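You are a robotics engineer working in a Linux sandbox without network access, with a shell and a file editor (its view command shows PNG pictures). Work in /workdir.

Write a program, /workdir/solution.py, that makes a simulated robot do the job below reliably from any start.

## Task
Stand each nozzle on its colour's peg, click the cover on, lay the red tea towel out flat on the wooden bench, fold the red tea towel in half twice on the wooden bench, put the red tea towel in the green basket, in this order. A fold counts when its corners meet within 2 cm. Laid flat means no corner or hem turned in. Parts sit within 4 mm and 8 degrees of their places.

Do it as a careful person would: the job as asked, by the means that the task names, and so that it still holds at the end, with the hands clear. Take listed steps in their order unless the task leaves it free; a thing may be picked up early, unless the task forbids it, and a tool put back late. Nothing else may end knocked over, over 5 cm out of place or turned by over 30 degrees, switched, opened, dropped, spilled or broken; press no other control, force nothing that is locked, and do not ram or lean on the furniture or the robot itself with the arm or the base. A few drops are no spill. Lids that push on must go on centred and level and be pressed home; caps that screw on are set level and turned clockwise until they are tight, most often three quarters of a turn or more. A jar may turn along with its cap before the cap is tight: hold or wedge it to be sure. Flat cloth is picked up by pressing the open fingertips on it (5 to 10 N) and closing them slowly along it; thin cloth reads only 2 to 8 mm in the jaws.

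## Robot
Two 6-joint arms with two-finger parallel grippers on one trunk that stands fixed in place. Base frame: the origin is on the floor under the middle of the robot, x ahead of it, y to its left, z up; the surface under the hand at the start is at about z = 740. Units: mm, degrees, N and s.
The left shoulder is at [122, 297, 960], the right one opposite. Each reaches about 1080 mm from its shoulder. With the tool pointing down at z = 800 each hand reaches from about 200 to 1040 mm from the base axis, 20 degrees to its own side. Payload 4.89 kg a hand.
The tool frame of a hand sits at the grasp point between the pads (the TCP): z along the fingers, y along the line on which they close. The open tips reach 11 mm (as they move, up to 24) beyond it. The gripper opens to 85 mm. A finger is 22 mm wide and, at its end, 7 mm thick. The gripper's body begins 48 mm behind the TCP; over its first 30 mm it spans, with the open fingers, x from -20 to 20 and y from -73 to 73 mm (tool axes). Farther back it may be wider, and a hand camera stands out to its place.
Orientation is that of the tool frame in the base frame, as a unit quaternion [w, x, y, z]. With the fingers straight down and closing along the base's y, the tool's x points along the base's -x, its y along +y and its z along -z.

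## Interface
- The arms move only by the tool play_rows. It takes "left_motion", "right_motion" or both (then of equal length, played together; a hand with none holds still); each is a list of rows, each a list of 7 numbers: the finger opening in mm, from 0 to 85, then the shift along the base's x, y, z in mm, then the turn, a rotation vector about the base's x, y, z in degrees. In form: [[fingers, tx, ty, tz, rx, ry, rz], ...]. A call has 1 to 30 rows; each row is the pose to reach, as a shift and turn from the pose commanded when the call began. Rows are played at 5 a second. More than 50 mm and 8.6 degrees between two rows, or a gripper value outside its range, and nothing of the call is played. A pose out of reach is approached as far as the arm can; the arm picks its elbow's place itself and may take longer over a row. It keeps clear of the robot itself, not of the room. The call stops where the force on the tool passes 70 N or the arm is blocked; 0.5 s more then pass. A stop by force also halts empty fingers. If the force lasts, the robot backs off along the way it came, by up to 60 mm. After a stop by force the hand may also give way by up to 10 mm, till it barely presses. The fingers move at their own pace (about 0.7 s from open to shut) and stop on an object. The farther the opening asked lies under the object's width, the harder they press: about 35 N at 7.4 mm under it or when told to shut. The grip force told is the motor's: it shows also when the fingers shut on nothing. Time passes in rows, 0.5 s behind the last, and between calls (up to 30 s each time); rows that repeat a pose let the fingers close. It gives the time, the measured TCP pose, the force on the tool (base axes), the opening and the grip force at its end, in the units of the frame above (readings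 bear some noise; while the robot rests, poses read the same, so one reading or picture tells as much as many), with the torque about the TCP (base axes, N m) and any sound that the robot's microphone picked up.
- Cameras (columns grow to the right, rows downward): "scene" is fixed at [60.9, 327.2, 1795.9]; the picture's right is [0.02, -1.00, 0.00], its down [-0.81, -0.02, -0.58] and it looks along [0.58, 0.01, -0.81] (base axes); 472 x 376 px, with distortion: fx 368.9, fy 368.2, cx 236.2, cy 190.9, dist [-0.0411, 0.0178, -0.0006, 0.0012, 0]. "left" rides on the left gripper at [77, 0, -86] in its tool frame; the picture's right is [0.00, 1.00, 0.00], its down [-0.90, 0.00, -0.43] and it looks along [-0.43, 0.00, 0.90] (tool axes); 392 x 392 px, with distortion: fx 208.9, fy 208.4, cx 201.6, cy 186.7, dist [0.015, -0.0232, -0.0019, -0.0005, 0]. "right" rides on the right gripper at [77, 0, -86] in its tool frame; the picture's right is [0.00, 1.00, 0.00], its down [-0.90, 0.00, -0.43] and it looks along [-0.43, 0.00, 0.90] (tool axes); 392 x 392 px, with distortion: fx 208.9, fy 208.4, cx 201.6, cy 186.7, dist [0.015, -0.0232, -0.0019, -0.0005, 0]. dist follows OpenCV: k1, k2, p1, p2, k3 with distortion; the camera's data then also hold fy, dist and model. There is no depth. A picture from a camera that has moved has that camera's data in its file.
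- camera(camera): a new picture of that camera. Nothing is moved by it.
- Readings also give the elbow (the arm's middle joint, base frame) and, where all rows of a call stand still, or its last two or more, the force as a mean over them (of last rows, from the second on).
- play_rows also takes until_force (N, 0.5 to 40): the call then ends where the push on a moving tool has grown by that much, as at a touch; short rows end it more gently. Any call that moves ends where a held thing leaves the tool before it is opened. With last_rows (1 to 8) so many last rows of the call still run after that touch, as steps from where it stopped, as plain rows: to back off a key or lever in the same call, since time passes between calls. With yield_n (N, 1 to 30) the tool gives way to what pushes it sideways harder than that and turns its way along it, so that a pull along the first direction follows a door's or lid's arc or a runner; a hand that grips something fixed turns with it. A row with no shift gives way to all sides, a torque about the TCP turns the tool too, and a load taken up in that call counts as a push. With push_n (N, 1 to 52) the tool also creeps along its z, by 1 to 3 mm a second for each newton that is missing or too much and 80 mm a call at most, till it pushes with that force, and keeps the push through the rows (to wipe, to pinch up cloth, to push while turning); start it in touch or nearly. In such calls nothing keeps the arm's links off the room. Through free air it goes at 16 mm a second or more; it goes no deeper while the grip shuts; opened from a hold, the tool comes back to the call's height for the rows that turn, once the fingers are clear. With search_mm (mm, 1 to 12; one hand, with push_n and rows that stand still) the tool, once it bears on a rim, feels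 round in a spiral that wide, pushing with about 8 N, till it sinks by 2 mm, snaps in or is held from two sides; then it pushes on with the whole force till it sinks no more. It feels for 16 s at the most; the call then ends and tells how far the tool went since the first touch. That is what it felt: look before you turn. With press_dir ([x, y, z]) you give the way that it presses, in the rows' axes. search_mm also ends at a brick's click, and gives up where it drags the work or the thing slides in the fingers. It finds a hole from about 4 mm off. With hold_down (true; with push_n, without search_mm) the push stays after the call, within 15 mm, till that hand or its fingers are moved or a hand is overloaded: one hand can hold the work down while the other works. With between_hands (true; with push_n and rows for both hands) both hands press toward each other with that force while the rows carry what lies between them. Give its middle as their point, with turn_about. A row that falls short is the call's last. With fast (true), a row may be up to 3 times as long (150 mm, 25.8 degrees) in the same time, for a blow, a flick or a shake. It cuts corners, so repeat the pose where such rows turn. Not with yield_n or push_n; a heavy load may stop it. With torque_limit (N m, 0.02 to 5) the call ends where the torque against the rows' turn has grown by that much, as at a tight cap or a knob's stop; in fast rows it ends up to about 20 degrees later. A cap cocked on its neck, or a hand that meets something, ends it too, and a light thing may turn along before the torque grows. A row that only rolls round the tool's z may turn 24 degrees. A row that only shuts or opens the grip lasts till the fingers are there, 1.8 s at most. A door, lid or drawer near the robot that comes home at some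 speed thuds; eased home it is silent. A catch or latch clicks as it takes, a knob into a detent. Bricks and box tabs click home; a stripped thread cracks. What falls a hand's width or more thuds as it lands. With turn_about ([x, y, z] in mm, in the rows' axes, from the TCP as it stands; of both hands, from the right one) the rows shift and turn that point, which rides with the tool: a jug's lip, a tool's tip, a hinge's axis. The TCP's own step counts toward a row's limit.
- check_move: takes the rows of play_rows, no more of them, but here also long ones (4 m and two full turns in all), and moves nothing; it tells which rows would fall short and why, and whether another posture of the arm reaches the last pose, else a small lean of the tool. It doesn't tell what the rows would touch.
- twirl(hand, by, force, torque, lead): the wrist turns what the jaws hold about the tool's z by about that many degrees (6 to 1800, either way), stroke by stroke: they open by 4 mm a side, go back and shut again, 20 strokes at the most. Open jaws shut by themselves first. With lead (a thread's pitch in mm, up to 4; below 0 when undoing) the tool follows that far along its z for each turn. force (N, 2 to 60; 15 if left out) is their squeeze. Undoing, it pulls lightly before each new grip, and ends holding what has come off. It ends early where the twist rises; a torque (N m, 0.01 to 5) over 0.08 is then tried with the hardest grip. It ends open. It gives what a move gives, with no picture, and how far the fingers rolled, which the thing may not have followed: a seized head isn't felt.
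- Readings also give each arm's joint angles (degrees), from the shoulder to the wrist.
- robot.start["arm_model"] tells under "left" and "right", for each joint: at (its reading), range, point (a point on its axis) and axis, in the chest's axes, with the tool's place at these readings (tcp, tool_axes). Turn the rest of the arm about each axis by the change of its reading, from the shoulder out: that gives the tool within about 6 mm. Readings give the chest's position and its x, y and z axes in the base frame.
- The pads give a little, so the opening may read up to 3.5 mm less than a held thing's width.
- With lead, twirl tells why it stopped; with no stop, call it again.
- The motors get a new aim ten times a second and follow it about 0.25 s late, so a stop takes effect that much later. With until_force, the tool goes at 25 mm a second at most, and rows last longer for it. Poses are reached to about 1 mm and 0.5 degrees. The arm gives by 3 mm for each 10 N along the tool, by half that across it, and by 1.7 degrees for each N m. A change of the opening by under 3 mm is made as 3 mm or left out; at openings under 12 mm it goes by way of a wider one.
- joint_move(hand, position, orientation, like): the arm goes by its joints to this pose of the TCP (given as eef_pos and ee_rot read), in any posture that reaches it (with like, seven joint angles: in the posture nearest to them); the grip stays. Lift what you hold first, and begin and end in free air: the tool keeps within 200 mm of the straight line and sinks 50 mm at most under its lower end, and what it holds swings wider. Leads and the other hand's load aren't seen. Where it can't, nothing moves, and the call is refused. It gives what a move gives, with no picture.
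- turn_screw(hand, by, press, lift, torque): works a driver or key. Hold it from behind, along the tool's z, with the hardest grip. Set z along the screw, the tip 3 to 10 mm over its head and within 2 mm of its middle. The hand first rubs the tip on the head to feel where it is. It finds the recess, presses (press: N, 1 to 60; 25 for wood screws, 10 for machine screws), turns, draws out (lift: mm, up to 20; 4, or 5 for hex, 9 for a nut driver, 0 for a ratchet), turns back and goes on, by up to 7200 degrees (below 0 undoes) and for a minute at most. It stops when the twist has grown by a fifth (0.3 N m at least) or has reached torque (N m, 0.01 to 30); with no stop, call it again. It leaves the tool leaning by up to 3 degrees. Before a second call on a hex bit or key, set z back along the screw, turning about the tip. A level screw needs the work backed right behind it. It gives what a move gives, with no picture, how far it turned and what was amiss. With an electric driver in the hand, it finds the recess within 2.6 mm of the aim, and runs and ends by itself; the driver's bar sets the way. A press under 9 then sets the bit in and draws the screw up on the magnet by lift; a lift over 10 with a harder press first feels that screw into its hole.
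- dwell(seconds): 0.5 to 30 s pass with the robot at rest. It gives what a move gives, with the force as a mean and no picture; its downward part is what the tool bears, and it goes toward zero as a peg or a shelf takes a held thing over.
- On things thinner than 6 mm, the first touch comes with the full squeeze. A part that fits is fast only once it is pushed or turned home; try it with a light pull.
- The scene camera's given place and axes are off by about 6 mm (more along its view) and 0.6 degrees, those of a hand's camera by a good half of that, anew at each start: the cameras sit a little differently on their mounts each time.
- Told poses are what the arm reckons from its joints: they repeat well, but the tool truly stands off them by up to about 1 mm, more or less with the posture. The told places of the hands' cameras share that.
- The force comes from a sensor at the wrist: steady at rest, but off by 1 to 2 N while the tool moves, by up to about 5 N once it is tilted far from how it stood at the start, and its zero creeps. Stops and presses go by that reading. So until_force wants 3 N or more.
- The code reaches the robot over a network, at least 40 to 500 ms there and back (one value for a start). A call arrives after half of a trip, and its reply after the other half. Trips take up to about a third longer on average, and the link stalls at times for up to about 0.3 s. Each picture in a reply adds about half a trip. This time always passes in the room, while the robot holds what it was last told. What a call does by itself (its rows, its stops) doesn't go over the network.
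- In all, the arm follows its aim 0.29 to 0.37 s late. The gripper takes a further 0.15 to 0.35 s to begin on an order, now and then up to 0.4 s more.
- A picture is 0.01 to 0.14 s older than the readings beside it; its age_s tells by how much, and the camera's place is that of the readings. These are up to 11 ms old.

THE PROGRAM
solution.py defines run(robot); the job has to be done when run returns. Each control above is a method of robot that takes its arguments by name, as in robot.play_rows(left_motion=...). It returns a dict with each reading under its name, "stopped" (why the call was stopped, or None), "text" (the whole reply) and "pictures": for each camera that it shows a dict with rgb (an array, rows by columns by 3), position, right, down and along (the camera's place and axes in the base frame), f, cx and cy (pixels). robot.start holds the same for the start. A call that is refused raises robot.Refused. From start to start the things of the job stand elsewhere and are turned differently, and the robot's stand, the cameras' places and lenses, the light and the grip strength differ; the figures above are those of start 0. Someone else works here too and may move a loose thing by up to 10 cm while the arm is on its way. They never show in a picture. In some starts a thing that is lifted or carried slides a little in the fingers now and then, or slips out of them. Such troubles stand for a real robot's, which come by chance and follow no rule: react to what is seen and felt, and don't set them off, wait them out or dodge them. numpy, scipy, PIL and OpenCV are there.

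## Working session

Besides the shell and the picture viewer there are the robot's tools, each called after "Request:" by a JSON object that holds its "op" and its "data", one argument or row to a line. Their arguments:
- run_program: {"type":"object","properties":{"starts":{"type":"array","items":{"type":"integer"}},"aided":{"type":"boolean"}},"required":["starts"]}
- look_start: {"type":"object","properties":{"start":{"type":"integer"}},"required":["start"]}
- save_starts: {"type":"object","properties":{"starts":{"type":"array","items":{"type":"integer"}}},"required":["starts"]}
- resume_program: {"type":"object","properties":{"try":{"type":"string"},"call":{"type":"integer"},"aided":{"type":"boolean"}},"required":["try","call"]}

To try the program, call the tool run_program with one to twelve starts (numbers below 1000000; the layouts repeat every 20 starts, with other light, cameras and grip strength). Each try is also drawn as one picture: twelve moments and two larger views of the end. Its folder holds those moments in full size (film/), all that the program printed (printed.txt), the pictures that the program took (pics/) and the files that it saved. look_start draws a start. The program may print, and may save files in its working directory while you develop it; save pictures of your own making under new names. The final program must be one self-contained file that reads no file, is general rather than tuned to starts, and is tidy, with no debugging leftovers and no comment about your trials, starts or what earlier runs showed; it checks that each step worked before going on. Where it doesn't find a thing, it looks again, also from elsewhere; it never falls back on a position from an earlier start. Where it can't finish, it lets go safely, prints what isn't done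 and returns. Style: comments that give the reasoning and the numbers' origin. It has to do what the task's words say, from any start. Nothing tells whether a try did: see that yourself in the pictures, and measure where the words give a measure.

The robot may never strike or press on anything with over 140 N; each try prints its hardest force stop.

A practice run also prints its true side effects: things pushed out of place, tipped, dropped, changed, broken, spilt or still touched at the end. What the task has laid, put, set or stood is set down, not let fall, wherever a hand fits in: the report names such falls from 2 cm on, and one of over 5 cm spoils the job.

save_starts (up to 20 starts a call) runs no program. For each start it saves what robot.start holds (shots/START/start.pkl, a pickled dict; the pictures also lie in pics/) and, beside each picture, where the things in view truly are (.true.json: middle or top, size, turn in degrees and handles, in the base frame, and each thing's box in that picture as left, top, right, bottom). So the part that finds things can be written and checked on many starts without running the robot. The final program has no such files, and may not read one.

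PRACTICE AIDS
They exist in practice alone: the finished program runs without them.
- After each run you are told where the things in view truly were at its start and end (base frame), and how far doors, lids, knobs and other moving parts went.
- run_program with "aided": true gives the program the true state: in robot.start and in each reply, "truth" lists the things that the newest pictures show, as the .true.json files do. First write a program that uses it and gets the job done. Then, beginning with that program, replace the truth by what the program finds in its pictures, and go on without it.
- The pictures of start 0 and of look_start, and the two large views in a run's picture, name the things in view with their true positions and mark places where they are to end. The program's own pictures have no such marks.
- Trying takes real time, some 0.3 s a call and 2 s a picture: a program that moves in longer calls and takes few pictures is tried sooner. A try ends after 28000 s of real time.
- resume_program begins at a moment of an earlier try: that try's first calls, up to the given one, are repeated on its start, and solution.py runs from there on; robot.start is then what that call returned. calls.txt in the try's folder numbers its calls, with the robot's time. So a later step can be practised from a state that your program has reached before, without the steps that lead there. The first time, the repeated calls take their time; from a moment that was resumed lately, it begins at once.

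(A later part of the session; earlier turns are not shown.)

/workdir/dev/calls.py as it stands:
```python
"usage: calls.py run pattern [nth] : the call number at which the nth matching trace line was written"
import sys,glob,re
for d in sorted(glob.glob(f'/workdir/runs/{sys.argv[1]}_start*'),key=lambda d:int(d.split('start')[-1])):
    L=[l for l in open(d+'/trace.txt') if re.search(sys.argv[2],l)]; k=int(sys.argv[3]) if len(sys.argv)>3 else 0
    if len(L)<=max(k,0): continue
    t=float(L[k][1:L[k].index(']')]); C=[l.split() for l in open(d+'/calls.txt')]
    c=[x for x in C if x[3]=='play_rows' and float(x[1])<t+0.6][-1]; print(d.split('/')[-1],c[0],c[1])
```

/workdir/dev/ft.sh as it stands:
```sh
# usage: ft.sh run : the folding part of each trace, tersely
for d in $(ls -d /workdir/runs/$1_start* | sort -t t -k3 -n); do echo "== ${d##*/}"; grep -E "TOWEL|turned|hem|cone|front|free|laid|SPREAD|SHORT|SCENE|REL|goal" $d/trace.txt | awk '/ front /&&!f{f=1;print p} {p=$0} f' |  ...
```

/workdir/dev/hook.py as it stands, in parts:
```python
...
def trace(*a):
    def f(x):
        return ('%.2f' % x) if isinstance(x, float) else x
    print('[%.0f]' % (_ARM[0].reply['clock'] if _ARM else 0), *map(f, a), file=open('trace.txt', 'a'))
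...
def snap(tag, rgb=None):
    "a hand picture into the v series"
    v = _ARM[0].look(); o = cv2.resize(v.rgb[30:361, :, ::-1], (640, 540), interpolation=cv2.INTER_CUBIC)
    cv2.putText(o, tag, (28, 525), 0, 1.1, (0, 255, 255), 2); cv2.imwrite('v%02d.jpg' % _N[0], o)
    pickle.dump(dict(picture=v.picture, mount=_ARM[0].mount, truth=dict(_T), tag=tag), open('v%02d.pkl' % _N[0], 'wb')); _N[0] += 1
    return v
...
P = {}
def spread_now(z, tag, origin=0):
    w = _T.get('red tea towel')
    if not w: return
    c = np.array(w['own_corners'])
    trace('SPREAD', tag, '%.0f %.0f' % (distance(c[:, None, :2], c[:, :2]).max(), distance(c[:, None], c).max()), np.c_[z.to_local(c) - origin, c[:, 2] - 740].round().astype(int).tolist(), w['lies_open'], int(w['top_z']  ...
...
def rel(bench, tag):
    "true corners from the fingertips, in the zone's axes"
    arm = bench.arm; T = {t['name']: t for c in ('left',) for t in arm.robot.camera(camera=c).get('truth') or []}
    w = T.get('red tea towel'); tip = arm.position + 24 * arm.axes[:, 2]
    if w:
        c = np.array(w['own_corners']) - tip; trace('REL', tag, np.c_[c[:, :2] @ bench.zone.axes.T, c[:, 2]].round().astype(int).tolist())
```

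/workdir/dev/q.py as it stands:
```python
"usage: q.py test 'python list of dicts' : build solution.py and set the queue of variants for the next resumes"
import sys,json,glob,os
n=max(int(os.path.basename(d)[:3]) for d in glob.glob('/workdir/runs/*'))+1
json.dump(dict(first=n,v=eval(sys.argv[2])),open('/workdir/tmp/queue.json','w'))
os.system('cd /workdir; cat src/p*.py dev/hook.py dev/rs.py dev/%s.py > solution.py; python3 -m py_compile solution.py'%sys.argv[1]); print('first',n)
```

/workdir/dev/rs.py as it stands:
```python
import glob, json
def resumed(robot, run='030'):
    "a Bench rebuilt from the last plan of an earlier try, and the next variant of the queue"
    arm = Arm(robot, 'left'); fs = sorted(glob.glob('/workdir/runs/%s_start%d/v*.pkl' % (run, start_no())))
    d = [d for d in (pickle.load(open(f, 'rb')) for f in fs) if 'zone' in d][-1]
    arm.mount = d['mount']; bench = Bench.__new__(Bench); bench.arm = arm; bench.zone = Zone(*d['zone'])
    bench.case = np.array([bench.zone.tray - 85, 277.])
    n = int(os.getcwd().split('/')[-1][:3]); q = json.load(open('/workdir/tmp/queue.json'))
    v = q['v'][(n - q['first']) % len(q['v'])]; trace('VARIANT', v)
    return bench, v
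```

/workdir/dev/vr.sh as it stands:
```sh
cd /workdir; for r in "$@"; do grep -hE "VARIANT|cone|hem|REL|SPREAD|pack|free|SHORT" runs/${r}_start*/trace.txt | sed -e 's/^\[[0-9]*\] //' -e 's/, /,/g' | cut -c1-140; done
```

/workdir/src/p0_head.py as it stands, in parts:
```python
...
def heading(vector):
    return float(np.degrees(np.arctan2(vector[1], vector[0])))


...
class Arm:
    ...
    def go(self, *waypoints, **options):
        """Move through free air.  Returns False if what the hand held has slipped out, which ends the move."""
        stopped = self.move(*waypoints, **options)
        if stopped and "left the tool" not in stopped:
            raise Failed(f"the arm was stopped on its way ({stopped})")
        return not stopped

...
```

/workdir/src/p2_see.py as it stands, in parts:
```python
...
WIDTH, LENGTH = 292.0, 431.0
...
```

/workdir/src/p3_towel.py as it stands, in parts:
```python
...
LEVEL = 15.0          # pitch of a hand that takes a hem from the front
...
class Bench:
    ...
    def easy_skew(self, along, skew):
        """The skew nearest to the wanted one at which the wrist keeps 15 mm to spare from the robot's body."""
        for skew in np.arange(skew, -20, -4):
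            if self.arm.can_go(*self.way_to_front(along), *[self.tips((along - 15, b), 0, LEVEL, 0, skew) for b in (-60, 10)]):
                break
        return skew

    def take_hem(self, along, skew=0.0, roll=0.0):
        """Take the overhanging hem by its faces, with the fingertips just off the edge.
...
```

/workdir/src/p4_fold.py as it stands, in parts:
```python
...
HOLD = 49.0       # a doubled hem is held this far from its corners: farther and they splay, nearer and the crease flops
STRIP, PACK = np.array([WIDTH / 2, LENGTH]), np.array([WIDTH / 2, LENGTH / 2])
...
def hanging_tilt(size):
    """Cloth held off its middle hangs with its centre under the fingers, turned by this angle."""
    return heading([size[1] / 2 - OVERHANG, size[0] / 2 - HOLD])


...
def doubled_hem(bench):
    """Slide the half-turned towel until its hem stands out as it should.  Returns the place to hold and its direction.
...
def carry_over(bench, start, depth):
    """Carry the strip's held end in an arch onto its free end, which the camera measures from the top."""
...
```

```bash
cd /workdir; sh dev/ft.sh 062 "SCENE|laid|finish|draw_in|overhang|hem [-0-9]|TOWEL|front|REL hang|slid|hem skew" 120
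```

```text
== 062_start0
turned 4 [20. 13.9] [-163.8 -13.4] [ 5.3 57.1] [-21.6 -3.9] True 1.80
SPREAD held 434 435 [[152,274,2],[-101,417,1],[-168,-11,-5],[-162,-13,19]] 0.63 33
cone [-112.2 411.4] [ 7.5 56.8] [-116.1 -22.8] 2.76
cone [-142.9 412.5] [ 2.5 57.2] [-110.9 -20.3] 0.60
REL drawn [[-74,-411,-11],[-74,-407,-9],[-52,16,12],[-39,20,5]]
free end [-125.1 0. ] [ 2.9 57.2] 141.92 13.16
goal [-73.4 33.7]
REL down [[-51,-24,-16],[-51,-20,-14],[-54,-6,6],[-44,-2,14]]
SPREAD folded 15 21 [[-125,10,1],[-125,14,3],[-125,21,6],[-115,22,15]] 0.26 25
SPREAD END 22 27 [[-38,-139,5],[-40,-132,7],[-39,-124,10],[-30,-119,21]] 0.26 27
== 062_start1
turned 0 [20. 13.1] [-165.1 -11.4] [ 4.8 57.1] [-15.8 -2.1] True 1.60
SPREAD held 431 431 [[145,280,1],[-106,416,1],[-168,-11,0],[-168,-8,17]] 0.61 28
cone [-111.8 414.9] [ 8.7 56.6] [-122.6 -19.5] 5.33
cone [-151.6 412.7] [ 1.9 57.3] [-115.9 -19.7] -0.15
REL drawn [[-70,-415,-11],[-77,-408,-10],[-47,6,13],[-43,15,1]]
free end [-131.7 0. ] [ 4.3 57.1] 140.32 6.47
goal [-80.5 25.2]
REL down [[-41,-21,-17],[-47,-13,-16],[-49,-8,2],[-44,1,11]]
SPREAD folded 14 21 [[-122,6,1],[-128,13,2],[-128,13,5],[-124,20,16]] 0.26 26
SHORT into_basket None [-42.7 -4.5 44.9] [-25.5,77.5,0.0,4.0,117.6,39.9,44.1] [-52.0,-445.0,1369.1] left joints allow a 
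SHORT into_basket None [ 107.3 -116.9 240.1] [-25.5,79.1,0.0,3.1,118.8,39.4,44.5] ] right_elbow: [-52.0,-445.0,1369.1] l
SPREAD END 15 17 [[-63,-36,5],[-69,-22,6],[-63,-26,7],[-57,-29,16]] 0.16 59
== 062_start2
turned 4 [20. 15.1] [-169.4 -15.6] [ 7.2 56.9] [-30.7 -7.1] True 1.70
SPREAD held 439 439 [[141,272,1],[-103,408,1],[-194,-12,-11],[-169,-11,18]] 0.62 32
cone [-107.3 404.9] [11.6 56.1] [-145.6 -27.3] -0.21
cone [-173.1 413.5] [ 1.6 57.3] [-136.6 -18.6] -1.59
REL drawn [[-52,-419,-11],[-95,-404,-11],[-44,19,8],[-23,10,0]]
free end [-149.5 0. ] [ 6.9 56.9] 166.91 8.12
goal [-84. 21.8]
REL down [[-19,-21,-16],[-60,-6,-16],[-49,0,8],[-24,5,10]]
SPREAD folded 46 46 [[-102,2,1],[-146,16,1],[-134,11,5],[-112,21,15]] 0.28 30
SPREAD END 46 46 [[-18,-129,6],[-64,-127,5],[-52,-124,7],[-36,-105,17]] 0.28 32
== 062_start3
turned 4 [20. 15.] [-168.6 -14.9] [ 5.6 57. ] [-22.5 -6.4] True 1.50
SPREAD held 429 429 [[139,269,1],[-100,405,1],[-179,-17,-11],[-172,-12,17]] 0.60 33
cone [-106.6 403.6] [10.9 56.2] [-133.3 -30.3] 6.52
cone [-165.8 411.7] [ 1.3 57.3] [-123.7 -20.3] 2.00
REL drawn [[-77,-406,-11],[-1,-407,-9],[-24,-6,26],[-34,19,-6]]
free end [-128. 0.] [ 3.4 57.2] 159.00 11.29
goal [-67.6 30.8]
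REL down [[-72,-21,-15],[19,-27,-13],[-17,-12,-10],[-19,11,28]]
SPREAD folded 92 92 [[-140,10,1],[-48,4,3],[-109,13,6],[-105,24,25]] 0.28 40
SHORT into_basket None [-39.1 -6.9 43.5] [-31.0,78.2,0.0,3.8,121.0,41.2,47.5] elbow: [-51.9,-446.0,1369.2] left joints a
SHORT into_basket None [125.8 -96.5 236.5] [-31.0,80.5,0.0,1.1,120.7,41.2,47.5] right_elbow: [-51.9,-446.0,1369.2] left 
== 062_start5
turned -4 [20. 14.9] [-153.7 -15.5] [ 2.5 57.2] [-9.8 -7.2] True 1.60
SPREAD held 436 437 [[148,284,1],[-109,418,1],[-158,-11,-10],[-153,-16,18]] 0.62 28
cone [-116.2 415.3] [ 6.4 56.9] [-110.3 -19.1] 4.48
cone [-139.8 412.2] [ 2.5 57.2] [-108.9 -20.6] -0.41
REL drawn [[-81,-402,-11],[-77,-405,-10],[-45,20,8],[-35,23,8]]
free end [-130.8 0. ] [ 4.5 57.1] 140.63 10.24
goal [-79. 29.7]
REL down [[-53,-13,-16],[-48,-16,-15],[-50,-1,7],[-41,-2,18]]
SPREAD folded 13 17 [[-131,17,1],[-128,15,2],[-127,19,6],[-119,15,12]] 0.26 30
SPREAD END 18 21 [[-100,-96,5],[-98,-97,7],[-92,-95,12],[-83,-98,16]] 0.25 27
== 062_start9
turned 4 [20. 15.9] [-178.1 -15.6] [ 6.5 56.9] [-29.7 -4.6] True 1.50
SPREAD held 439 439 [[135,268,1],[-104,398,1],[-200,-15,-12],[-178,-13,18]] 0.60 34
cone [-108.2 398. ] [14. 55.6] [-157. -34.1] 7.85
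cone [-186.2 410.5] [ 0.1 57.3] [-138. -20.5] -1.18
cone [-174.3 415.5] [ 2.6 57.2] [-139.1 -17.5] 4.50
REL drawn [[99,-456,-49],[-109,-404,-10],[-42,18,12],[-114,-106,-10]]
free end [-161.9 0. ] [ 6.6 56.9] 205.98 11.75
goal [-76.7 22.5]
REL down [[125,-54,-59],[-83,-6,-16],[-45,-2,15],[-102,168,-13]]
SPREAD folded 318 321 [[48,-31,-42],[-161,17,1],[-121,7,17],[-179,191,4]] 0.37 31
== 062_start11
turned 4 [20. 15.] [-195.5 -13.9] [ 8.2 56.7] [-42.6 -3.2] True 2.00
SPREAD held 431 432 [[123,248,3],[-113,409,1],[-194,-11,-6],[-197,-14,18]] 0.60 32
cone [-124.7 401.5] [10.1 56.4] [-150.5 -31.7] 0.63
cone [-177.2 411.8] [ 1.8 57.3] [-141.4 -20.5] -0.85
REL drawn [[-85,-402,-11],[-92,-397,-11],[-43,-4,-2],[-38,20,10]]
free end [-147.3 0. ] [ 6.1 57. ] 143.15 20.57
goal [-92.4 38.2]
REL down [[-44,-22,-15],[-51,-18,-15],[-40,7,-13],[-44,-7,9]]
SPREAD folded 25 35 [[-136,17,2],[-143,22,2],[-137,42,4],[-138,38,30]] 0.26 30
SHORT into_basket None [-3.7 0.2 7.7] [-20.2,84.0,0.0,1.7,146.6,85.5,78.5] ] right_elbow: [-52.1,-445.2,1369.1] left joi
SPREAD END 29 35 [[-121,-68,6],[-125,-61,6],[-120,-46,8],[-111,-41,26]] 0.26 26
== 062_start13
turned 4 [20. 12.8] [-174.8 -12.4] [ 7. 56.9] [-27.1 -3.3] True 1.60
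SPREAD held 430 430 [[142,268,1],[-99,413,1],[-174,-11,-8],[-177,-6,16]] 0.60 31
cone [-105.1 410.1] [10.7 56.3] [-132.2 -23.4] 4.14
cone [-162.8 413.6] [ 1.5 57.3] [-123. -18.7] 1.32
REL drawn [[-83,-413,-11],[-89,-405,-10],[-20,-25,6],[-39,18,-1]]
free end [-143.1 0. ] [ 5.2 57.1] 144.22 13.42
goal [-89. 30.]
REL down [[-46,-14,-16],[-52,-6,-15],[-28,20,-13],[-41,0,14]]
SPREAD folded 37 37 [[-135,16,1],[-141,24,3],[-119,49,4],[-132,26,24]] 0.26 28
SPREAD END 36 37 [[-76,-112,5],[-82,-104,6],[-61,-79,8],[-70,-91,26]] 0.27 31
== 062_start16
turned 4 [20. 13.9] [-174.9 -13.7] [ 5.7 57. ] [-23.8 -5.1] True 1.60
SPREAD held 434 435 [[133,273,2],[-113,420,1],[-180,-9,-2],[-174,-10,18]] 0.62 34
cone [-117.8 413.5] [ 8.5 56.7] [-131.6 -20.3] 0.74
cone [-158. 413.] [ 2.2 57.3] [-125.8 -19.5] -0.97
REL drawn [[-62,-412,-11],[-65,-410,-10],[-47,16,10],[-35,18,4]]
free end [-119.1 0. ] [ 2.7 57.2] 142.39 7.53
goal [-67.6 27.6]
REL down [[-45,-19,-15],[-48,-16,-14],[-48,-3,12],[-39,-1,15]]
SPREAD folded 12 17 [[-113,9,1],[-116,11,2],[-115,14,8],[-106,16,15]] 0.26 26
SPREAD END 17 22 [[-116,-80,5],[-115,-78,6],[-110,-70,11],[-101,-71,19]] 0.26 25
== 062_start19
turned 0 [20. 14.9] [-176.3 -16.9] [ 6.3 57. ] [-24.4 -7.3] True 1.90
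SPREAD held 431 432 [[123,272,1],[-113,407,1],[-194,-10,-12],[-178,-19,18]] 0.60 30
cone [-118. 404.3] [10.4 56.3] [-144.5 -29.1] 2.78
cone [-173.9 412.8] [ 0.4 57.3] [-127.2 -18.6] 0.16
cone [-160.9 415.5] [ 2.8 57.2] [-127.9 -17.6] 4.28
REL drawn [[-55,-418,-11],[-89,-405,-11],[-50,13,15],[-36,15,-1]]
free end [-142. 0.] [ 4.3 57.1] 165.14 11.87
goal [-78.1 27.7]
REL down [[-29,-21,-16],[-61,-8,-16],[-49,-15,-9],[-39,3,9]]
SPREAD folded 35 35 [[-107,7,1],[-139,20,1],[-129,12,2],[-116,25,14]] 0.28 25
SPREAD END 33 35 [[-76,-106,5],[-102,-87,5],[-87,-100,8],[-69,-86,17]] 0.28 25
```

```bash
cd /workdir; python3 dev/calls.py 062 cone -1; for s in 0 1 5 16 3 11 13 19; do echo -n "$s "; grep doubled_h runs/062_start$s/trace.txt | tail -1 | sed -e 's/seen.*//' -e 's/, /,/g' | cut -d' ' -f5- | tr '\n' ' '; grep "REL hang" runs/062_start$s/trace.txt | sed -e 's/, /,/g' | cut -d' ' -f4; done
cat > dev/g5.py <<'E'
def hang_and_draw_in(bench, start, skew, askew, end):
    tips, lane, tilt = bench.tips, end[0], hanging_tilt(STRIP)
    lift = [tips(start + [0, 8], 30, LEVEL, 0, skew), tips(start + [0, 33], 100, LEVEL, 0, askew)]
    lift += [tips((lane, inward), height, pitch, 0, askew)
             for inward, height, pitch in [(60, 280, 30), (40, LENGTH + 24, 55), (-50, LENGTH + 24, 90)]]
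    draw = [tips((lane, inward), 40, 90, 0, askew) for inward in (-50, 20)]
    draw += [tips((lane, inward), height, 90, tilt) for inward, height in [(100, 30), (end[1] - 30, 30), (end[1], 12)]]
    snap('held'); rel(bench, 'held')
    for i, p in enumerate(lift):
        bench.arm.go(p, step=25); snap('lift%d' % i); rel(bench, 'lift%d' % i)
    bench.arm.go(*draw[:2], step=20); snap('low'); rel(bench, 'low')
    bench.arm.go(*draw[2:], step=20, rest=5); snap('drawn'); rel(bench, 'drawn')

def run(robot):
    global HOLD
    bench, v = resumed(robot, '062'); P.update(v); HOLD = P.get('hold', HOLD)
    hold, inward = doubled_hem(bench)
    along, square = hold[0] - hold[1] * inward[0], 90 - heading(inward)
    skew = bench.easy_skew(along, square)
    start = bench.take_hem(along, skew)
    depth = start[1] - hold[1]
    end = np.array([bench.zone.tray + 125, LENGTH - depth + 5])
    hang_and_draw_in(bench, start, skew, skew - square, end)
    carry_over(bench, end, depth)
    towel = bench.towel(); spread_now(bench.zone, 'folded'); trace('pack', towel.length, towel.width)
E
python3 dev/q.py g5 "[{}]"
```

```text
062_start0 88 207.7
062_start1 94 207.7
062_start2 100 229.4
062_start3 102 250.1
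062_start5 85 179.3
062_start9 97 208.3
062_start11 103 221.4
062_start13 87 197.7
062_start16 107 240.3
062_start19 94 194.2
0 [[134,296],[-131,418],[-164,-13],[-150,-16]] [2,1,-7,19] 0.63 35  [[-33,-26,-422],[-49,-28,-418],[-51,12,12],[-32,21,8]]
1 [[122,309],[-146,415],[-164,-14],[-156,-11]] [1,1,-5,20] 0.62 29  [[-39,8,-424],[-54,9,-417],[-48,6,13],[-33,22,5]]
5 [[136,302],[-131,416],[-158,-12],[-148,-16]] [1,1,-10,16] 0.63 30  [[-35,-9,-422],[-44,-11,-420],[-48,8,11],[-31,23,12]]
16 [[110,301],[-153,419],[-174,-12],[-162,-13]] [2,1,-4,17] 0.62 33  [[-28,-8,-424],[-50,-10,-418],[-46,15,11],[-33,20,8]]
3 [[106,318],[-160,413],[-174,-17],[-166,-3]] [1,1,-10,13] 0.62 29  [[6,1,-427],[-51,13,-410],[-13,-14,15],[-37,20,-2]]
11 [[88,290],[-170,415],[-189,-14],[-186,-14]] [3,1,-11,11] 0.61 32  [[-35,16,-423],[-71,32,-409],[-30,-25,0],[-38,17,12]]
13 [[108,308],[-157,418],[-168,-13],[-168,-7]] [1,1,-8,12] 0.61 29  [[-24,15,-430],[-78,15,-413],[-19,-26,-1],[-36,20,6]]
19 [[94,320],[-155,419],[-179,-13],[-165,-9]] [1,1,-7,10] 0.61 28  [[-26,5,-428],[-51,-1,-418],[-53,-2,14],[-30,20,5]]
first 63
```

```bash
cd /workdir && ls && wc -l src/*.py && cat src/p0_head.py
```

```text
__pycache__
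dev
old
pics
runs
shots
solution.py
src
start0
tmp
  236 src/p0_head.py
  405 src/p1_case.py
  209 src/p2_see.py
  296 src/p3_towel.py
  194 src/p4_fold.py
 1340 total
"""Stand six nozzles on their pegs, click the cover on, spread a tea towel, fold it twice, put it in its basket.

Units are mm, degrees and N in the robot's base frame.  The left hand does all the work, as the right one does not
reach the free part of the bench.  Every place comes from the left hand's camera; the constants below are sizes of
the robot and of the parts.
"""
import itertools

import cv2
import numpy as np
from scipy import ndimage
from scipy.optimize import least_squares
from scipy.spatial.transform import Rotation

BENCH = 740.0            # height of the work top, from the robot's description
SHOULDER = 960.0         # height of the shoulders
CAMERA_AHEAD = 77.0      # the hand camera stands this far out along the tool's x
UP = np.array([0.0, 0.0, 1.0])


class Failed(Exception):
    """A step of the job could not be done."""


# ---------------------------------------------------------------------------------------------------- geometry

def unit(vector):
    vector = np.asarray(vector, float)
    return vector / max(np.linalg.norm(vector), 1e-9)


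def distance(p, q):
    return np.linalg.norm(np.asarray(p, float) - q, axis=-1)


def heading(vector):
    return float(np.degrees(np.arctan2(vector[1], vector[0])))


def direction(degrees):
    return np.stack([np.cos(np.radians(degrees)), np.sin(np.radians(degrees))], axis=-1)


def left_of(vector):
    return np.array([-vector[1], vector[0]])


def wrap(degrees, period=360.0):
    return (degrees + period / 2) % period - period / 2


def at(xy, z):
    """Points of the plane lifted to the height z."""
    xy = np.asarray(xy, float)
    return np.concatenate([xy, np.full(xy.shape[:-1] + (1,), float(z))], axis=-1)


def circle(xy, z, radius, count=36):
    return at(np.asarray(xy) + radius * direction(np.arange(count) * 360 / count), z)


def turned(axis, degrees):
    return Rotation.from_rotvec(unit(axis) * degrees, degrees=True).as_matrix()


def downward(yaw, lean=0.0):
    """Fingers down, closing across the heading `yaw`, with the camera behind; `lean` tips them along it."""
    return turned(UP, yaw) @ turned([0, 1, 0], -lean) @ np.diag([-1.0, 1.0, -1.0])


def sideways(yaw, pitch, skew=0.0, roll=0.0):
    """A hand whose jaws lie in the plane of a cloth that runs away along `yaw` and `pitch` degrees downward.

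    `skew` turns the fingers to the left within that plane.  The camera is on the right, or with a roll of -180
    on the left.
    """
    across = at(direction(yaw + 90), 0)
    return turned(across, pitch) @ turned(UP, skew) @ turned(across, -90) @ downward(yaw + 90) @ turned(UP, roll)


def tip_reach(gap):
    """How far the fingertips lie beyond the TCP: they swing on 57 mm links, from 11 mm open to 24 mm shut."""
    return np.sqrt(57.0 ** 2 - (gap / 2 - 6) ** 2) - 33.0


# --------------------------------------------------------------------------------------------------------- arm

class Arm:
    """One arm, moved by absolute poses."""

    def __init__(self, robot, hand):
        self.robot, self.hand = robot, hand
        self.axis = np.array(robot.start["arm_model"][hand]["point"][0][:2])
        self.mount = np.zeros(6)      # shift and turn of the camera off its told place, in its own axes
        self.asked_gap = 85.0
        self._read(robot.start)

    def _read(self, reply):
        self.reply = reply
        self.position = np.array(reply[self.hand + "_eef_pos"], float)
        w, x, y, z = reply[self.hand + "_ee_rot"]
        self.axes = Rotation.from_quat([x, y, z, w]).as_matrix()
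        self.force = np.array(reply[self.hand + "_force"], float)
        self.gap = reply[self.hand + "_finger_gap"]
        # Rows count from the commanded pose, which under load lies beyond the measured one by the arm's give:
        # 0.3 mm/N along the tool and half that across.  Readings under 2.5 N may be the sensor's drift.
        self.commanded = self.position.copy()
        if np.linalg.norm(self.force) > 2.5:
            self.commanded -= self.axes @ (self.axes.T @ self.force * [0.15, 0.15, 0.3])

    def _motion(self, poses):
        return {self.hand + "_motion": [[float(gap), *map(float, position - self.commanded),
                                         *map(float, Rotation.from_matrix(axes @ self.axes.T).as_rotvec(degrees=True))]
                                        for gap, position, axes in poses]}

    def can_go(self, *waypoints):
        """Whether the robot finds these poses within its reach and clear of its own body."""
        reply = self.robot.check_move(**self._motion([(self.asked_gap, *pose) for pose in waypoints]))
        return "fall short" not in reply["text"]

    def play(self, poses, **options):
        """Play (gap, position, axes) rows.  Returns why the call was stopped, or None."""
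        for first in range(0, len(poses), 30):
            part = poses[first:first + 30]
            self._read(self.robot.play_rows(**self._motion(part), **options))
            self.asked_gap = part[-1][0]
            if self.reply["stopped"]:
                return self.reply["stopped"]
        return None

    def move(self, *waypoints, gap=None, step=45.0, rest=1, **options):
        """Go through (position, axes) waypoints on straight lines; axes of None keep the orientation."""
        gap = self.asked_gap if gap is None else gap
        position, axes, poses = self.commanded, self.axes, []
        for goal, goal_axes in waypoints:
            goal, goal_axes = np.asarray(goal, float), axes if goal_axes is None else goal_axes
            turn = Rotation.from_matrix(goal_axes @ axes.T).as_rotvec(degrees=True)
            # A row may take 50 mm and 8.6 degrees.
            count = max(1, int(np.ceil(max(distance(goal, position) / step, np.linalg.norm(turn) / 7.5))))
            poses += [(gap, position + (goal - position) * share,
                       Rotation.from_rotvec(turn * share, degrees=True).as_matrix() @ axes)
                      for share in np.arange(1, count + 1) / count]
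            position, axes = goal, goal_axes
        return self.play(poses + [(gap, position, axes)] * rest, **options)

    def go(self, *waypoints, **options):
        """Move through free air.  Returns False if what the hand held has slipped out, which ends the move."""
        stopped = self.move(*waypoints, **options)
        if stopped and "left the tool" not in stopped:
            raise Failed(f"the arm was stopped on its way ({stopped})")
        return not stopped

    def travel(self, goal, axes, height, gap=None):
        """Rise to `height`, cross over and come down on the goal."""
        start, goal = self.commanded, np.asarray(goal, float)
        route = [(at(start[:2], height), None)] if start[2] < height - 3 else []
        # The wrist cannot turn through the heading that points back at the arm's base, so a long turn is split.
        before = wrap(heading(self.axes[:, 1]) - 90 - self.outward(start))
        after = wrap(heading(axes[:, 1]) - 90 - self.outward(goal))
        over = at(goal[:2], max(height, goal[2]))
        if abs(after - before) > 140:
            middle = (at(start[:2], max(height, start[2])) + over) / 2
            route.append((middle, downward(self.outward(middle) + (before + after) / 2)))
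        route.append((over, axes))
        if goal[2] < height - 0.5:
            route.append((goal, axes))
        if not self.go(*route, gap=gap):
            self.go(*route[-2:], gap=gap)

    def grip(self, gap):
        """Set the fingers and return the opening they come to."""
        self.play([(gap, self.commanded, self.axes)] * 3)
        return self.gap

    def outward(self, xy):
        """Heading of the arm's plane when the hand is at xy; the wrist stands 133 mm to the side of that plane."""
        offset = np.asarray(xy)[:2] - self.axis
        return heading(offset) + np.degrees(np.arcsin(min(133 / np.linalg.norm(offset), 1)))

    def reaches(self, position, axes):
        """Whether the pose can be reached with the elbow still a little bent; the lengths are the arm model's."""
        wrist = position - 242 * axes[:, 2] - at(self.axis, SHOULDER)
        ahead = at(direction(self.outward(wrist[:2] + self.axis)), 0)
        forearm_end = wrist - 100 * unit(np.cross(axes[:, 2], np.cross(UP, ahead)))
        return np.hypot(forearm_end @ ahead, forearm_end[2]) < 810

    def easy_yaw(self, xy, yaw):
        """Of the two headings that close the fingers on the same line, the one nearer the wrist's middle."""
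        return self.outward(xy) + wrap(yaw - self.outward(xy), 180)

    def look(self):
        return View(self.robot.camera(camera=self.hand)["pictures"][self.hand], self.mount)

    def look_down_on(self, xy, z, yaw=None, gap=None, height=860.0):
        """Take a picture with the camera straight above xy and the TCP at the height z."""
        yaw = self.outward(xy) if yaw is None else yaw
        self.travel(at(xy + CAMERA_AHEAD * direction(yaw), z), downward(yaw), min(height, z), gap)
        return self.look()


# ------------------------------------------------------------------------------------------------------ camera

class View:
    """A picture of a hand camera, with the camera's place corrected by `mount`."""

    def __init__(self, picture, mount):
        self.picture, self.rgb = picture, picture["rgb"]
        told = np.array([picture["right"], picture["down"], picture["along"]], float)
        self.axes = Rotation.from_rotvec(mount[3:], degrees=True).as_matrix() @ told
        self.position = np.array(picture["position"], float) + mount[:3] @ told
        self.lens = np.array([[picture["f"], 0, picture["cx"]], [0, picture["fy"], picture["cy"]], [0, 0, 1]])
        self.distortion = np.array(picture["dist"], float)

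    def pixels(self, points):
        local = (np.asarray(points, float) - self.position) @ self.axes.T
        depth = np.maximum(local[..., 2], 1.0)
        x, y = local[..., 0] / depth, local[..., 1] / depth
        k1, k2, p1, p2, k3 = self.distortion
        r2 = np.minimum(x * x + y * y, 2.2)    # beyond the picture's corners the polynomial would fold back
        radial = 1 + r2 * (k1 + r2 * (k2 + r2 * k3))
        u = x * radial + 2 * p1 * x * y + p2 * (r2 + 2 * x * x)
        v = y * radial + 2 * p2 * x * y + p1 * (r2 + 2 * y * y)
        return np.stack([u, v], axis=-1) * self.lens.diagonal()[:2] + self.lens[:2, 2]

    def on_plane(self, pixel, z):
        x, y = cv2.undistortPoints(np.array([[pixel]], float), self.lens, self.distortion).ravel()
        ray = np.array([x, y, 1.0]) @ self.axes
        return (self.position + ray * (z - self.position[2]) / min(ray[2], -0.05))[:2]

    def sample(self, image, points):
        """Values of an image of this view at a grid of points in the room."""
        where = self.pixels(points).astype(np.float32)
        return cv2.remap(image, where[..., 0], where[..., 1], cv2.INTER_LINEAR)

    def hsv(self):
        return cv2.cvtColor(cv2.GaussianBlur(self.rgb.astype(np.float32) / 255, (0, 0), 0.8), cv2.COLOR_RGB2HSV)
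```

```bash
cd /workdir && cat src/p3_towel.py
```

```text
# ----------------------------------------------------------------------------------------- handling the towel

OVERHANG = 19.0       # a hem this far over the bench's edge only sags; from 28 mm on it hangs down
PINCH_GAP = 40.0
TIP_ROOM = 2.0        # kept between the fingertips and the edge
LEVEL = 15.0          # pitch of a hand that takes a hem from the front
CLOTH_GAP = 0.8       # empty jaws read 0, one layer from 1.2 mm
TRAY_ROOM = 30.0      # kept free between towel and tray, since the first fold pushes the towel that far


class Bench:
    """The arm at work on the free stretch of bench between the tray and the basket.  Places are in the zone's axes."""

    def __init__(self, arm, case):
        self.arm = arm
        self.zone = self.find_edge(case.centre)
        self.case = self.zone.to_local(case.centre)

    # Looking

    def find_edge(self, case):
        """Find the towel, and from it the bench's edge and the tray's side.  Returns axes with their origin there."""
        arm = self.arm
        for place in sorted(search_places(arm), key=lambda xy: -distance(xy, arm.axis)):
            try:
                towel = Towel(self.plan_from(Zone.seen_from(place, arm.outward(place))))
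                centre = towel.zone.to_base(towel.centre)
                # The edge lies somewhere between the robot and the towel.
                zones = [Zone.seen_from(centre - back * unit(centre - arm.axis), arm.outward(centre)) for back in (170, 260)]
                plans = [Plan(self.plan_from(zone).view, zones[0]) for zone in zones]
                point, inward = front_edge(plans, centre, case, arm.axis)
                zone = Zone(point, inward)
                zone = Zone(zone.to_base([zone.to_local(case)[0] + 235, 0]), inward)
                plan = self.plan_from(zone)
                zone = Zone(*refine_edge(plan, zone.origin, inward))
                return Zone(zone.origin, zone.inward, tray_side(plan, plan.zone.to_local(case)))
            except Failed:
                continue
        raise Failed("the towel and the bench's edge were not found")

    def plan_from(self, zone):
        view = self.arm.look_down_on(zone.to_base(zone.LOOKOUT), OVERVIEW, zone.along, gap=85, height=OVERVIEW)
        return Plan(view, zone)

    def towel(self):
        view = self.arm.look_down_on(self.zone.to_base(Zone.LOOKOUT), OVERVIEW, self.zone.along, 85, CLEAR + 60)
        return Towel(Plan(view, self.zone))

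    def basket(self):
        """The basket lies beyond the arm's reach with the fingers down, so the camera is tipped toward it."""
        for stand in ([50, 210], [90, 130], [20, 290]):
            self.arm.travel(at(self.zone.to_base(stand), OVERVIEW), downward(self.zone.along, 22), CLEAR + 60, gap=85)
            try:
                return Basket(self.arm.look(), self.zone)
            except Failed:
                continue
        raise Failed("the basket was not found")

    def make_room(self):
        """Push the basket aside if need be, and centre the axes on the towel's place.  Returns the push to be undone."""
        basket = self.basket()
        middle = self.zone.tray + TRAY_ROOM + WIDTH / 2
        push = middle + WIDTH / 2 + 12 - basket.near
        trace("room", self.zone.tray, basket.near, push)
        if push > 3:
            self.shift_basket(basket, push)
        self.zone = Zone(self.zone.to_base([middle, 0]), self.zone.inward, self.zone.tray - middle)
        self.case -= [middle, 0]
        return push if push > 3 else 0

    def shift_basket(self, basket, by):
        """Slide the basket along the edge with the fingertips pressed on its floor."""
        spot = basket.centre - 55 * basket.crosswise - 30 * basket.lengthwise
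        self.slide(spot, spot + [by, 0], basket.crosswise, force=10, height=14)
        return self.basket()

    # Working from above

    def upright(self, spots, facing, either=True):
        """Heading and lean for a hand that faces this way of the zone (or the opposite) and reaches all the spots."""
        arm, places = self.arm, self.zone.to_base(spots)
        farthest = places[np.argmax(distance(places, arm.axis))]
        yaw, outward = arm.easy_yaw(farthest, heading(facing @ self.zone.axes)), arm.outward(farthest)
        # The arm reaches 900 mm with the fingers down, and some 100 mm more with them leaning outward.
        lean = np.interp(distance(farthest, arm.axis), [880, 925, 970, 1010], [0, 12, 24, 35])
        if lean:
            # Both tips touch only if the hand leans along its own heading, which must then be near the arm's.
            off = np.clip(yaw - outward, lean - 60, 60 - lean)
            return outward + off, min(lean / np.cos(np.radians(off)), 38)
        # The camera hangs barely higher than the cover's knob.
        cameras = places - CAMERA_AHEAD * direction(yaw)
        if distance(self.zone.to_local(cameras), self.case).min() < 60:
            yaw = outward + np.clip(wrap(yaw + 180 - outward), -150, 150)
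        return yaw, 0.0

    def touching(self, spot, height, axes, gap=0.0):
        """The pose in which the lowest edge of the fingertips (22 mm wide) is this high over the spot."""
        tips = at(self.zone.to_base(spot), BENCH + height + 11 * abs(axes[2, 0]))
        return tips - tip_reach(gap) * axes[:, 2], axes

    def press(self, rows, force):
        """Play rows while pressing down.  What the sensor reads in free air, most of all with a leaning hand, is added."""
        self.arm.play(rows, push_n=float(force + np.clip(self.arm.force[2], -2, 5)), press_dir=[0, 0, -1])

    def slide(self, spot, goal, facing, turn=0.0, gap=85.0, force=5, height=7):
        """Press the fingertips on a spot and slide it to the goal; the cloth holds to them and slips on the wood.

        `turn` counts from the zone's first axis toward its second.
        """
        arm, spot, goal = self.arm, np.asarray(spot, float), np.asarray(goal, float)
        yaw, lean = self.upright([spot, goal], facing)
        if abs(turn) > 90:
            yaw = arm.outward(self.zone.to_base(spot)) + wrap(yaw - turn / 2 - arm.outward(self.zone.to_base(spot)), 180) + turn / 2
        arm.travel(*self.touching(spot, height, downward(yaw, lean), gap), CLEAR + 20, gap)
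        count = int(np.clip(max(distance(spot, goal) / 10, abs(turn) / 7) + 1, 2, 26))
        shares = [0] * 3 + list(np.linspace(0, 1, count + 1))
        rows = [(gap, *self.touching(spot + (goal - spot) * share, height, downward(yaw - turn * share, lean), gap))
                for share in shares]
        zero = arm.force[2]
        self.press(rows, force)
        trace("slide", spot, goal, turn, lean, arm.reply["stopped"], zero, arm.force, arm.position - rows[-1][1])
        arm.go((arm.commanded + 45 * UP, None), rest=0)

    def spot_toward(self, towel, way, gap, facing):
        """The spot farthest along `way` at which both fingertips land on the towel, on the bench and off the case."""
        spots = self.zone.points(towel.plan.cloth)[::3]
        tips = spots[:, None] + np.outer([-1, 1], left_of(facing)) * (gap / 2 + 4)
        good = (towel.inside(tips).min(axis=1) > 6) & (towel.inside(spots) > 11) & (tips[..., 1].min(axis=1) > 12)
        good &= (distance(spots, self.case) > 115) & (distance(self.zone.to_base(spots), self.arm.axis) < 1010)
        if not good.any():
            raise Failed("the towel lies out of reach")
        return spots[good][np.argmax(spots[good] @ way)]

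    def pull(self, spot, goal, facing, lift=15):
        """Pinch the cloth up at a spot and draw it low over the bench to the goal.  Returns whether it came along."""
        arm = self.arm
        axes = downward(*self.upright([spot], facing))
        arm.travel(*self.touching(spot, 8, axes, PINCH_GAP), CLEAR + 20, PINCH_GAP)
        gaps = [PINCH_GAP] * 4 + list(np.arange(PINCH_GAP - 7, 4, -7)) + [0] * 3
        self.press([(gap, arm.commanded, axes) for gap in gaps], 7)
        arm.go(self.touching(spot, lift, axes), rest=0)
        held = arm.gap > CLOTH_GAP
        if held:
            axes = downward(*self.upright([goal], direction(self.zone.along - (heading(axes[:, 1]) - 90))))
            held = arm.go(self.touching(goal, lift, axes), self.touching(goal, 5, axes), step=25, rest=0)
        trace("pull", spot, goal, held, arm.gap)
        here, axes = arm.commanded, arm.axes
        arm.play([(PINCH_GAP - 8, here + rise * UP, axes) for rise in (0, 0, 0, 0, 15, 40, 80)])
        return held

    def draw_side(self, start, goal):
        """Slide the side that runs anticlockwise from one corner to the next onto a new place, leading the rest."""
        def spot(ends):
            return ends.mean(axis=0) + 45 * left_of(unit(ends[1] - ends[0]))
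        turn = wrap(heading(goal[1] - goal[0]) - heading(start[1] - start[0]))
        self.slide(spot(start), spot(goal), left_of(unit(start[1] - start[0])), np.clip(turn, -30, 30))

    def draw_in(self, towel, middle):
        """Bring a towel wholly onto the bench, led by its rear hem, since cloth cannot be pushed far."""
        for _ in range(3):
            if towel.corners[:2, 1].min() > 0:
                break
            half = distance(*towel.corners[2:]) / 2
            rear = towel.corners[2:, 1].mean() - towel.corners[:2, 1].min() + 22
            self.draw_side(towel.corners[2:], np.array([[middle + half, rear], [middle - half, rear]]))
            towel = self.towel()
        return towel

    def overhang(self, towel, middle, overhang=OVERHANG):
        """Slide the towel until its front hem stands out evenly over the edge, with its middle at this place.

        Returns the towel and its front corners.  These sag and seem too short, so they are told from the rear ones.
        """
        towel = self.draw_in(towel, middle)
        front, half = towel.corners[:2], distance(*towel.corners[:2]) / 2
        sides = distance(front, towel.corners[:1:-1])
        goal = np.array([[middle - half, -overhang], [middle + half, -overhang]])
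        for _ in range(3):
            # The first 3 mm of a slide only take up slack.
            self.draw_side(front, goal - [0, 3])
            towel = self.towel()
            front = np.column_stack([towel.corners[:2, 0], towel.corners[:1:-1, 1] - sides])
            if front[:, 1].max() < 5 - overhang:
                break
        trace("front", front.ravel(), sides)
        return towel, front

    # Working from the front

    def tips(self, spot, height, pitch, yaw=0.0, skew=0.0, roll=0.0):
        """The pose with the shut fingertips this high over a spot, pointing inward and `pitch` degrees down."""
        axes = sideways(self.zone.inward + yaw, pitch, skew, roll)
        return at(self.zone.to_base(spot), BENCH + height) - tip_reach(0) * axes[:, 2], axes

    def way_to_front(self, along, roll=0.0):
        """From above to a level hand in front of the bench; the wrist rolls on the way."""
        return [self.tips((along, -60), 200, 90), self.tips((along, -60), 140, 55, roll=roll / 2),
                self.tips((along, -70), 60, LEVEL, roll=roll)]

    def easy_skew(self, along, skew):
        """The skew nearest to the wanted one at which the wrist keeps 15 mm to spare from the robot's body."""
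        for skew in np.arange(skew, -20, -4):
            if self.arm.can_go(*self.way_to_front(along), *[self.tips((along - 15, b), 0, LEVEL, 0, skew) for b in (-60, 10)]):
                break
        return skew

    def take_hem(self, along, skew=0.0, roll=0.0):
        """Take the overhanging hem by its faces, with the fingertips just off the edge.

        Returns where the tips are.  If they shut on nothing the hand goes back up and None is returned.
        """
        arm, spot = self.arm, np.array([along, -TIP_ROOM - 11 * abs(np.sin(np.radians(skew)))])
        arm.go(*self.way_to_front(along, roll), gap=60, rest=0)
        arm.go(*[self.tips(spot - [0, back], 0, LEVEL, 0, skew, roll) for back in (65, 0)], step=20)
        arm.play([(gap, arm.commanded, arm.axes) for gap in (45, 30, 20, 10, 0, 0, 0)])
        trace("hem", along, arm.gap, arm.force)
        if arm.gap > CLOTH_GAP:
            return spot
        self.let_go(40, roll)
        return None

    def let_go(self, gap=14.0, roll=0.0):
        """Open a little, draw the fingers straight back off the hem and return to the upright hand."""
        arm = self.arm
        arm.grip(gap)
        back = arm.commanded - 50 * unit(arm.axes[:, 2] * [1, 1, 0]) + 3 * UP
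        arm.go((back, None), step=15, rest=0)
        arm.go(*self.way_to_front(self.zone.to_local(back)[0], roll)[::-1], rest=0)


# ----------------------------------------------------------------------------------------------- laying it flat

FLAT = [0, LENGTH / 2 + 12] + CORNERS * [WIDTH / 2, LENGTH / 2]      # where the corners are to lie


def worst_corner(towel):
    """How far a corner lies from that of the whole rectangle."""
    whole = towel.centre + CORNERS * [WIDTH / 2, LENGTH / 2] @ np.array([towel.crosswise, towel.lengthwise])
    return distance(towel.corners, whole).max()


def missing(towel):
    """By how much the shortest hem falls short.  Even a narrow hem that is rolled under takes 10 mm off its neighbour."""
    return (np.tile([WIDTH, LENGTH], 2) - distance(towel.corners, np.roll(towel.corners, -1, axis=0))).max()


def is_flat(towel):
    trace("flat?", towel.share * 100, worst_corner(towel), missing(towel))
    return towel.share > 0.975 and worst_corner(towel) < 15 and missing(towel) < 7 and towel.corners[:, 1].min() > -3


def spread(bench, towel, overhangs):
    """Pull each corner outward.  The front ones go over the edge, where what is tucked under falls open."""
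    for index, signs in enumerate(CORNERS):
        goal = FLAT[index] - 19 * signs - [0, overhangs[index] + 31 if index < 2 else 32]
        way = unit(signs)
        if index < 2:
            # A pinch can miss, so it is tried with the fingers closing along the diagonal and along each hem.
            for facing in (way, np.array([0.0, 1.0]), np.array([1.0, 0.0])):
                held = bench.pull(bench.spot_toward(towel, way, PINCH_GAP, facing), goal, facing)
                towel = bench.towel()
                if held:
                    break
        elif distance(*towel.corners[2:]) < WIDTH - 10:
            bench.slide(bench.spot_toward(towel, way, 0, way), goal, direction(60), gap=0)
            towel = bench.towel()
    return towel


def smooth(bench, towel):
    """Draw out the side that lags most behind its place.  Sliding frees the wrinkles that friction holds."""
    sides = [[index, (index + 1) % 4] for index in range(4)]
    lags = [(towel.corners[side] - FLAT[side]).mean(axis=0) @ left_of(unit(FLAT[side[1]] - FLAT[side[0]]))
            for side in sides]
    side = sides[np.argmax(lags)]
    trace("lags", np.array(lags))
    bench.draw_side(towel.corners[side], FLAT[side] - 6 * left_of(unit(FLAT[side[1]] - FLAT[side[0]])))
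    return bench.towel()


def lay_flat(bench):
    """Pull the corners out and smooth the towel, until the whole rectangle shows."""
    towel = bench.towel()
    for attempt in range(5):
        if attempt or towel.share < 0.9:
            towel = spread(bench, towel, (70, 70) if attempt else (25, 65))
        for count in range(7):
            if is_flat(towel):
                return towel
            # Sliding does not bring out a corner that is turned in; another round over the edge does.
            if towel.share < 0.7 or count > 1 and worst_corner(towel) > 24:
                break
            towel = smooth(bench, towel)
    raise Failed("the towel could not be laid flat")
```

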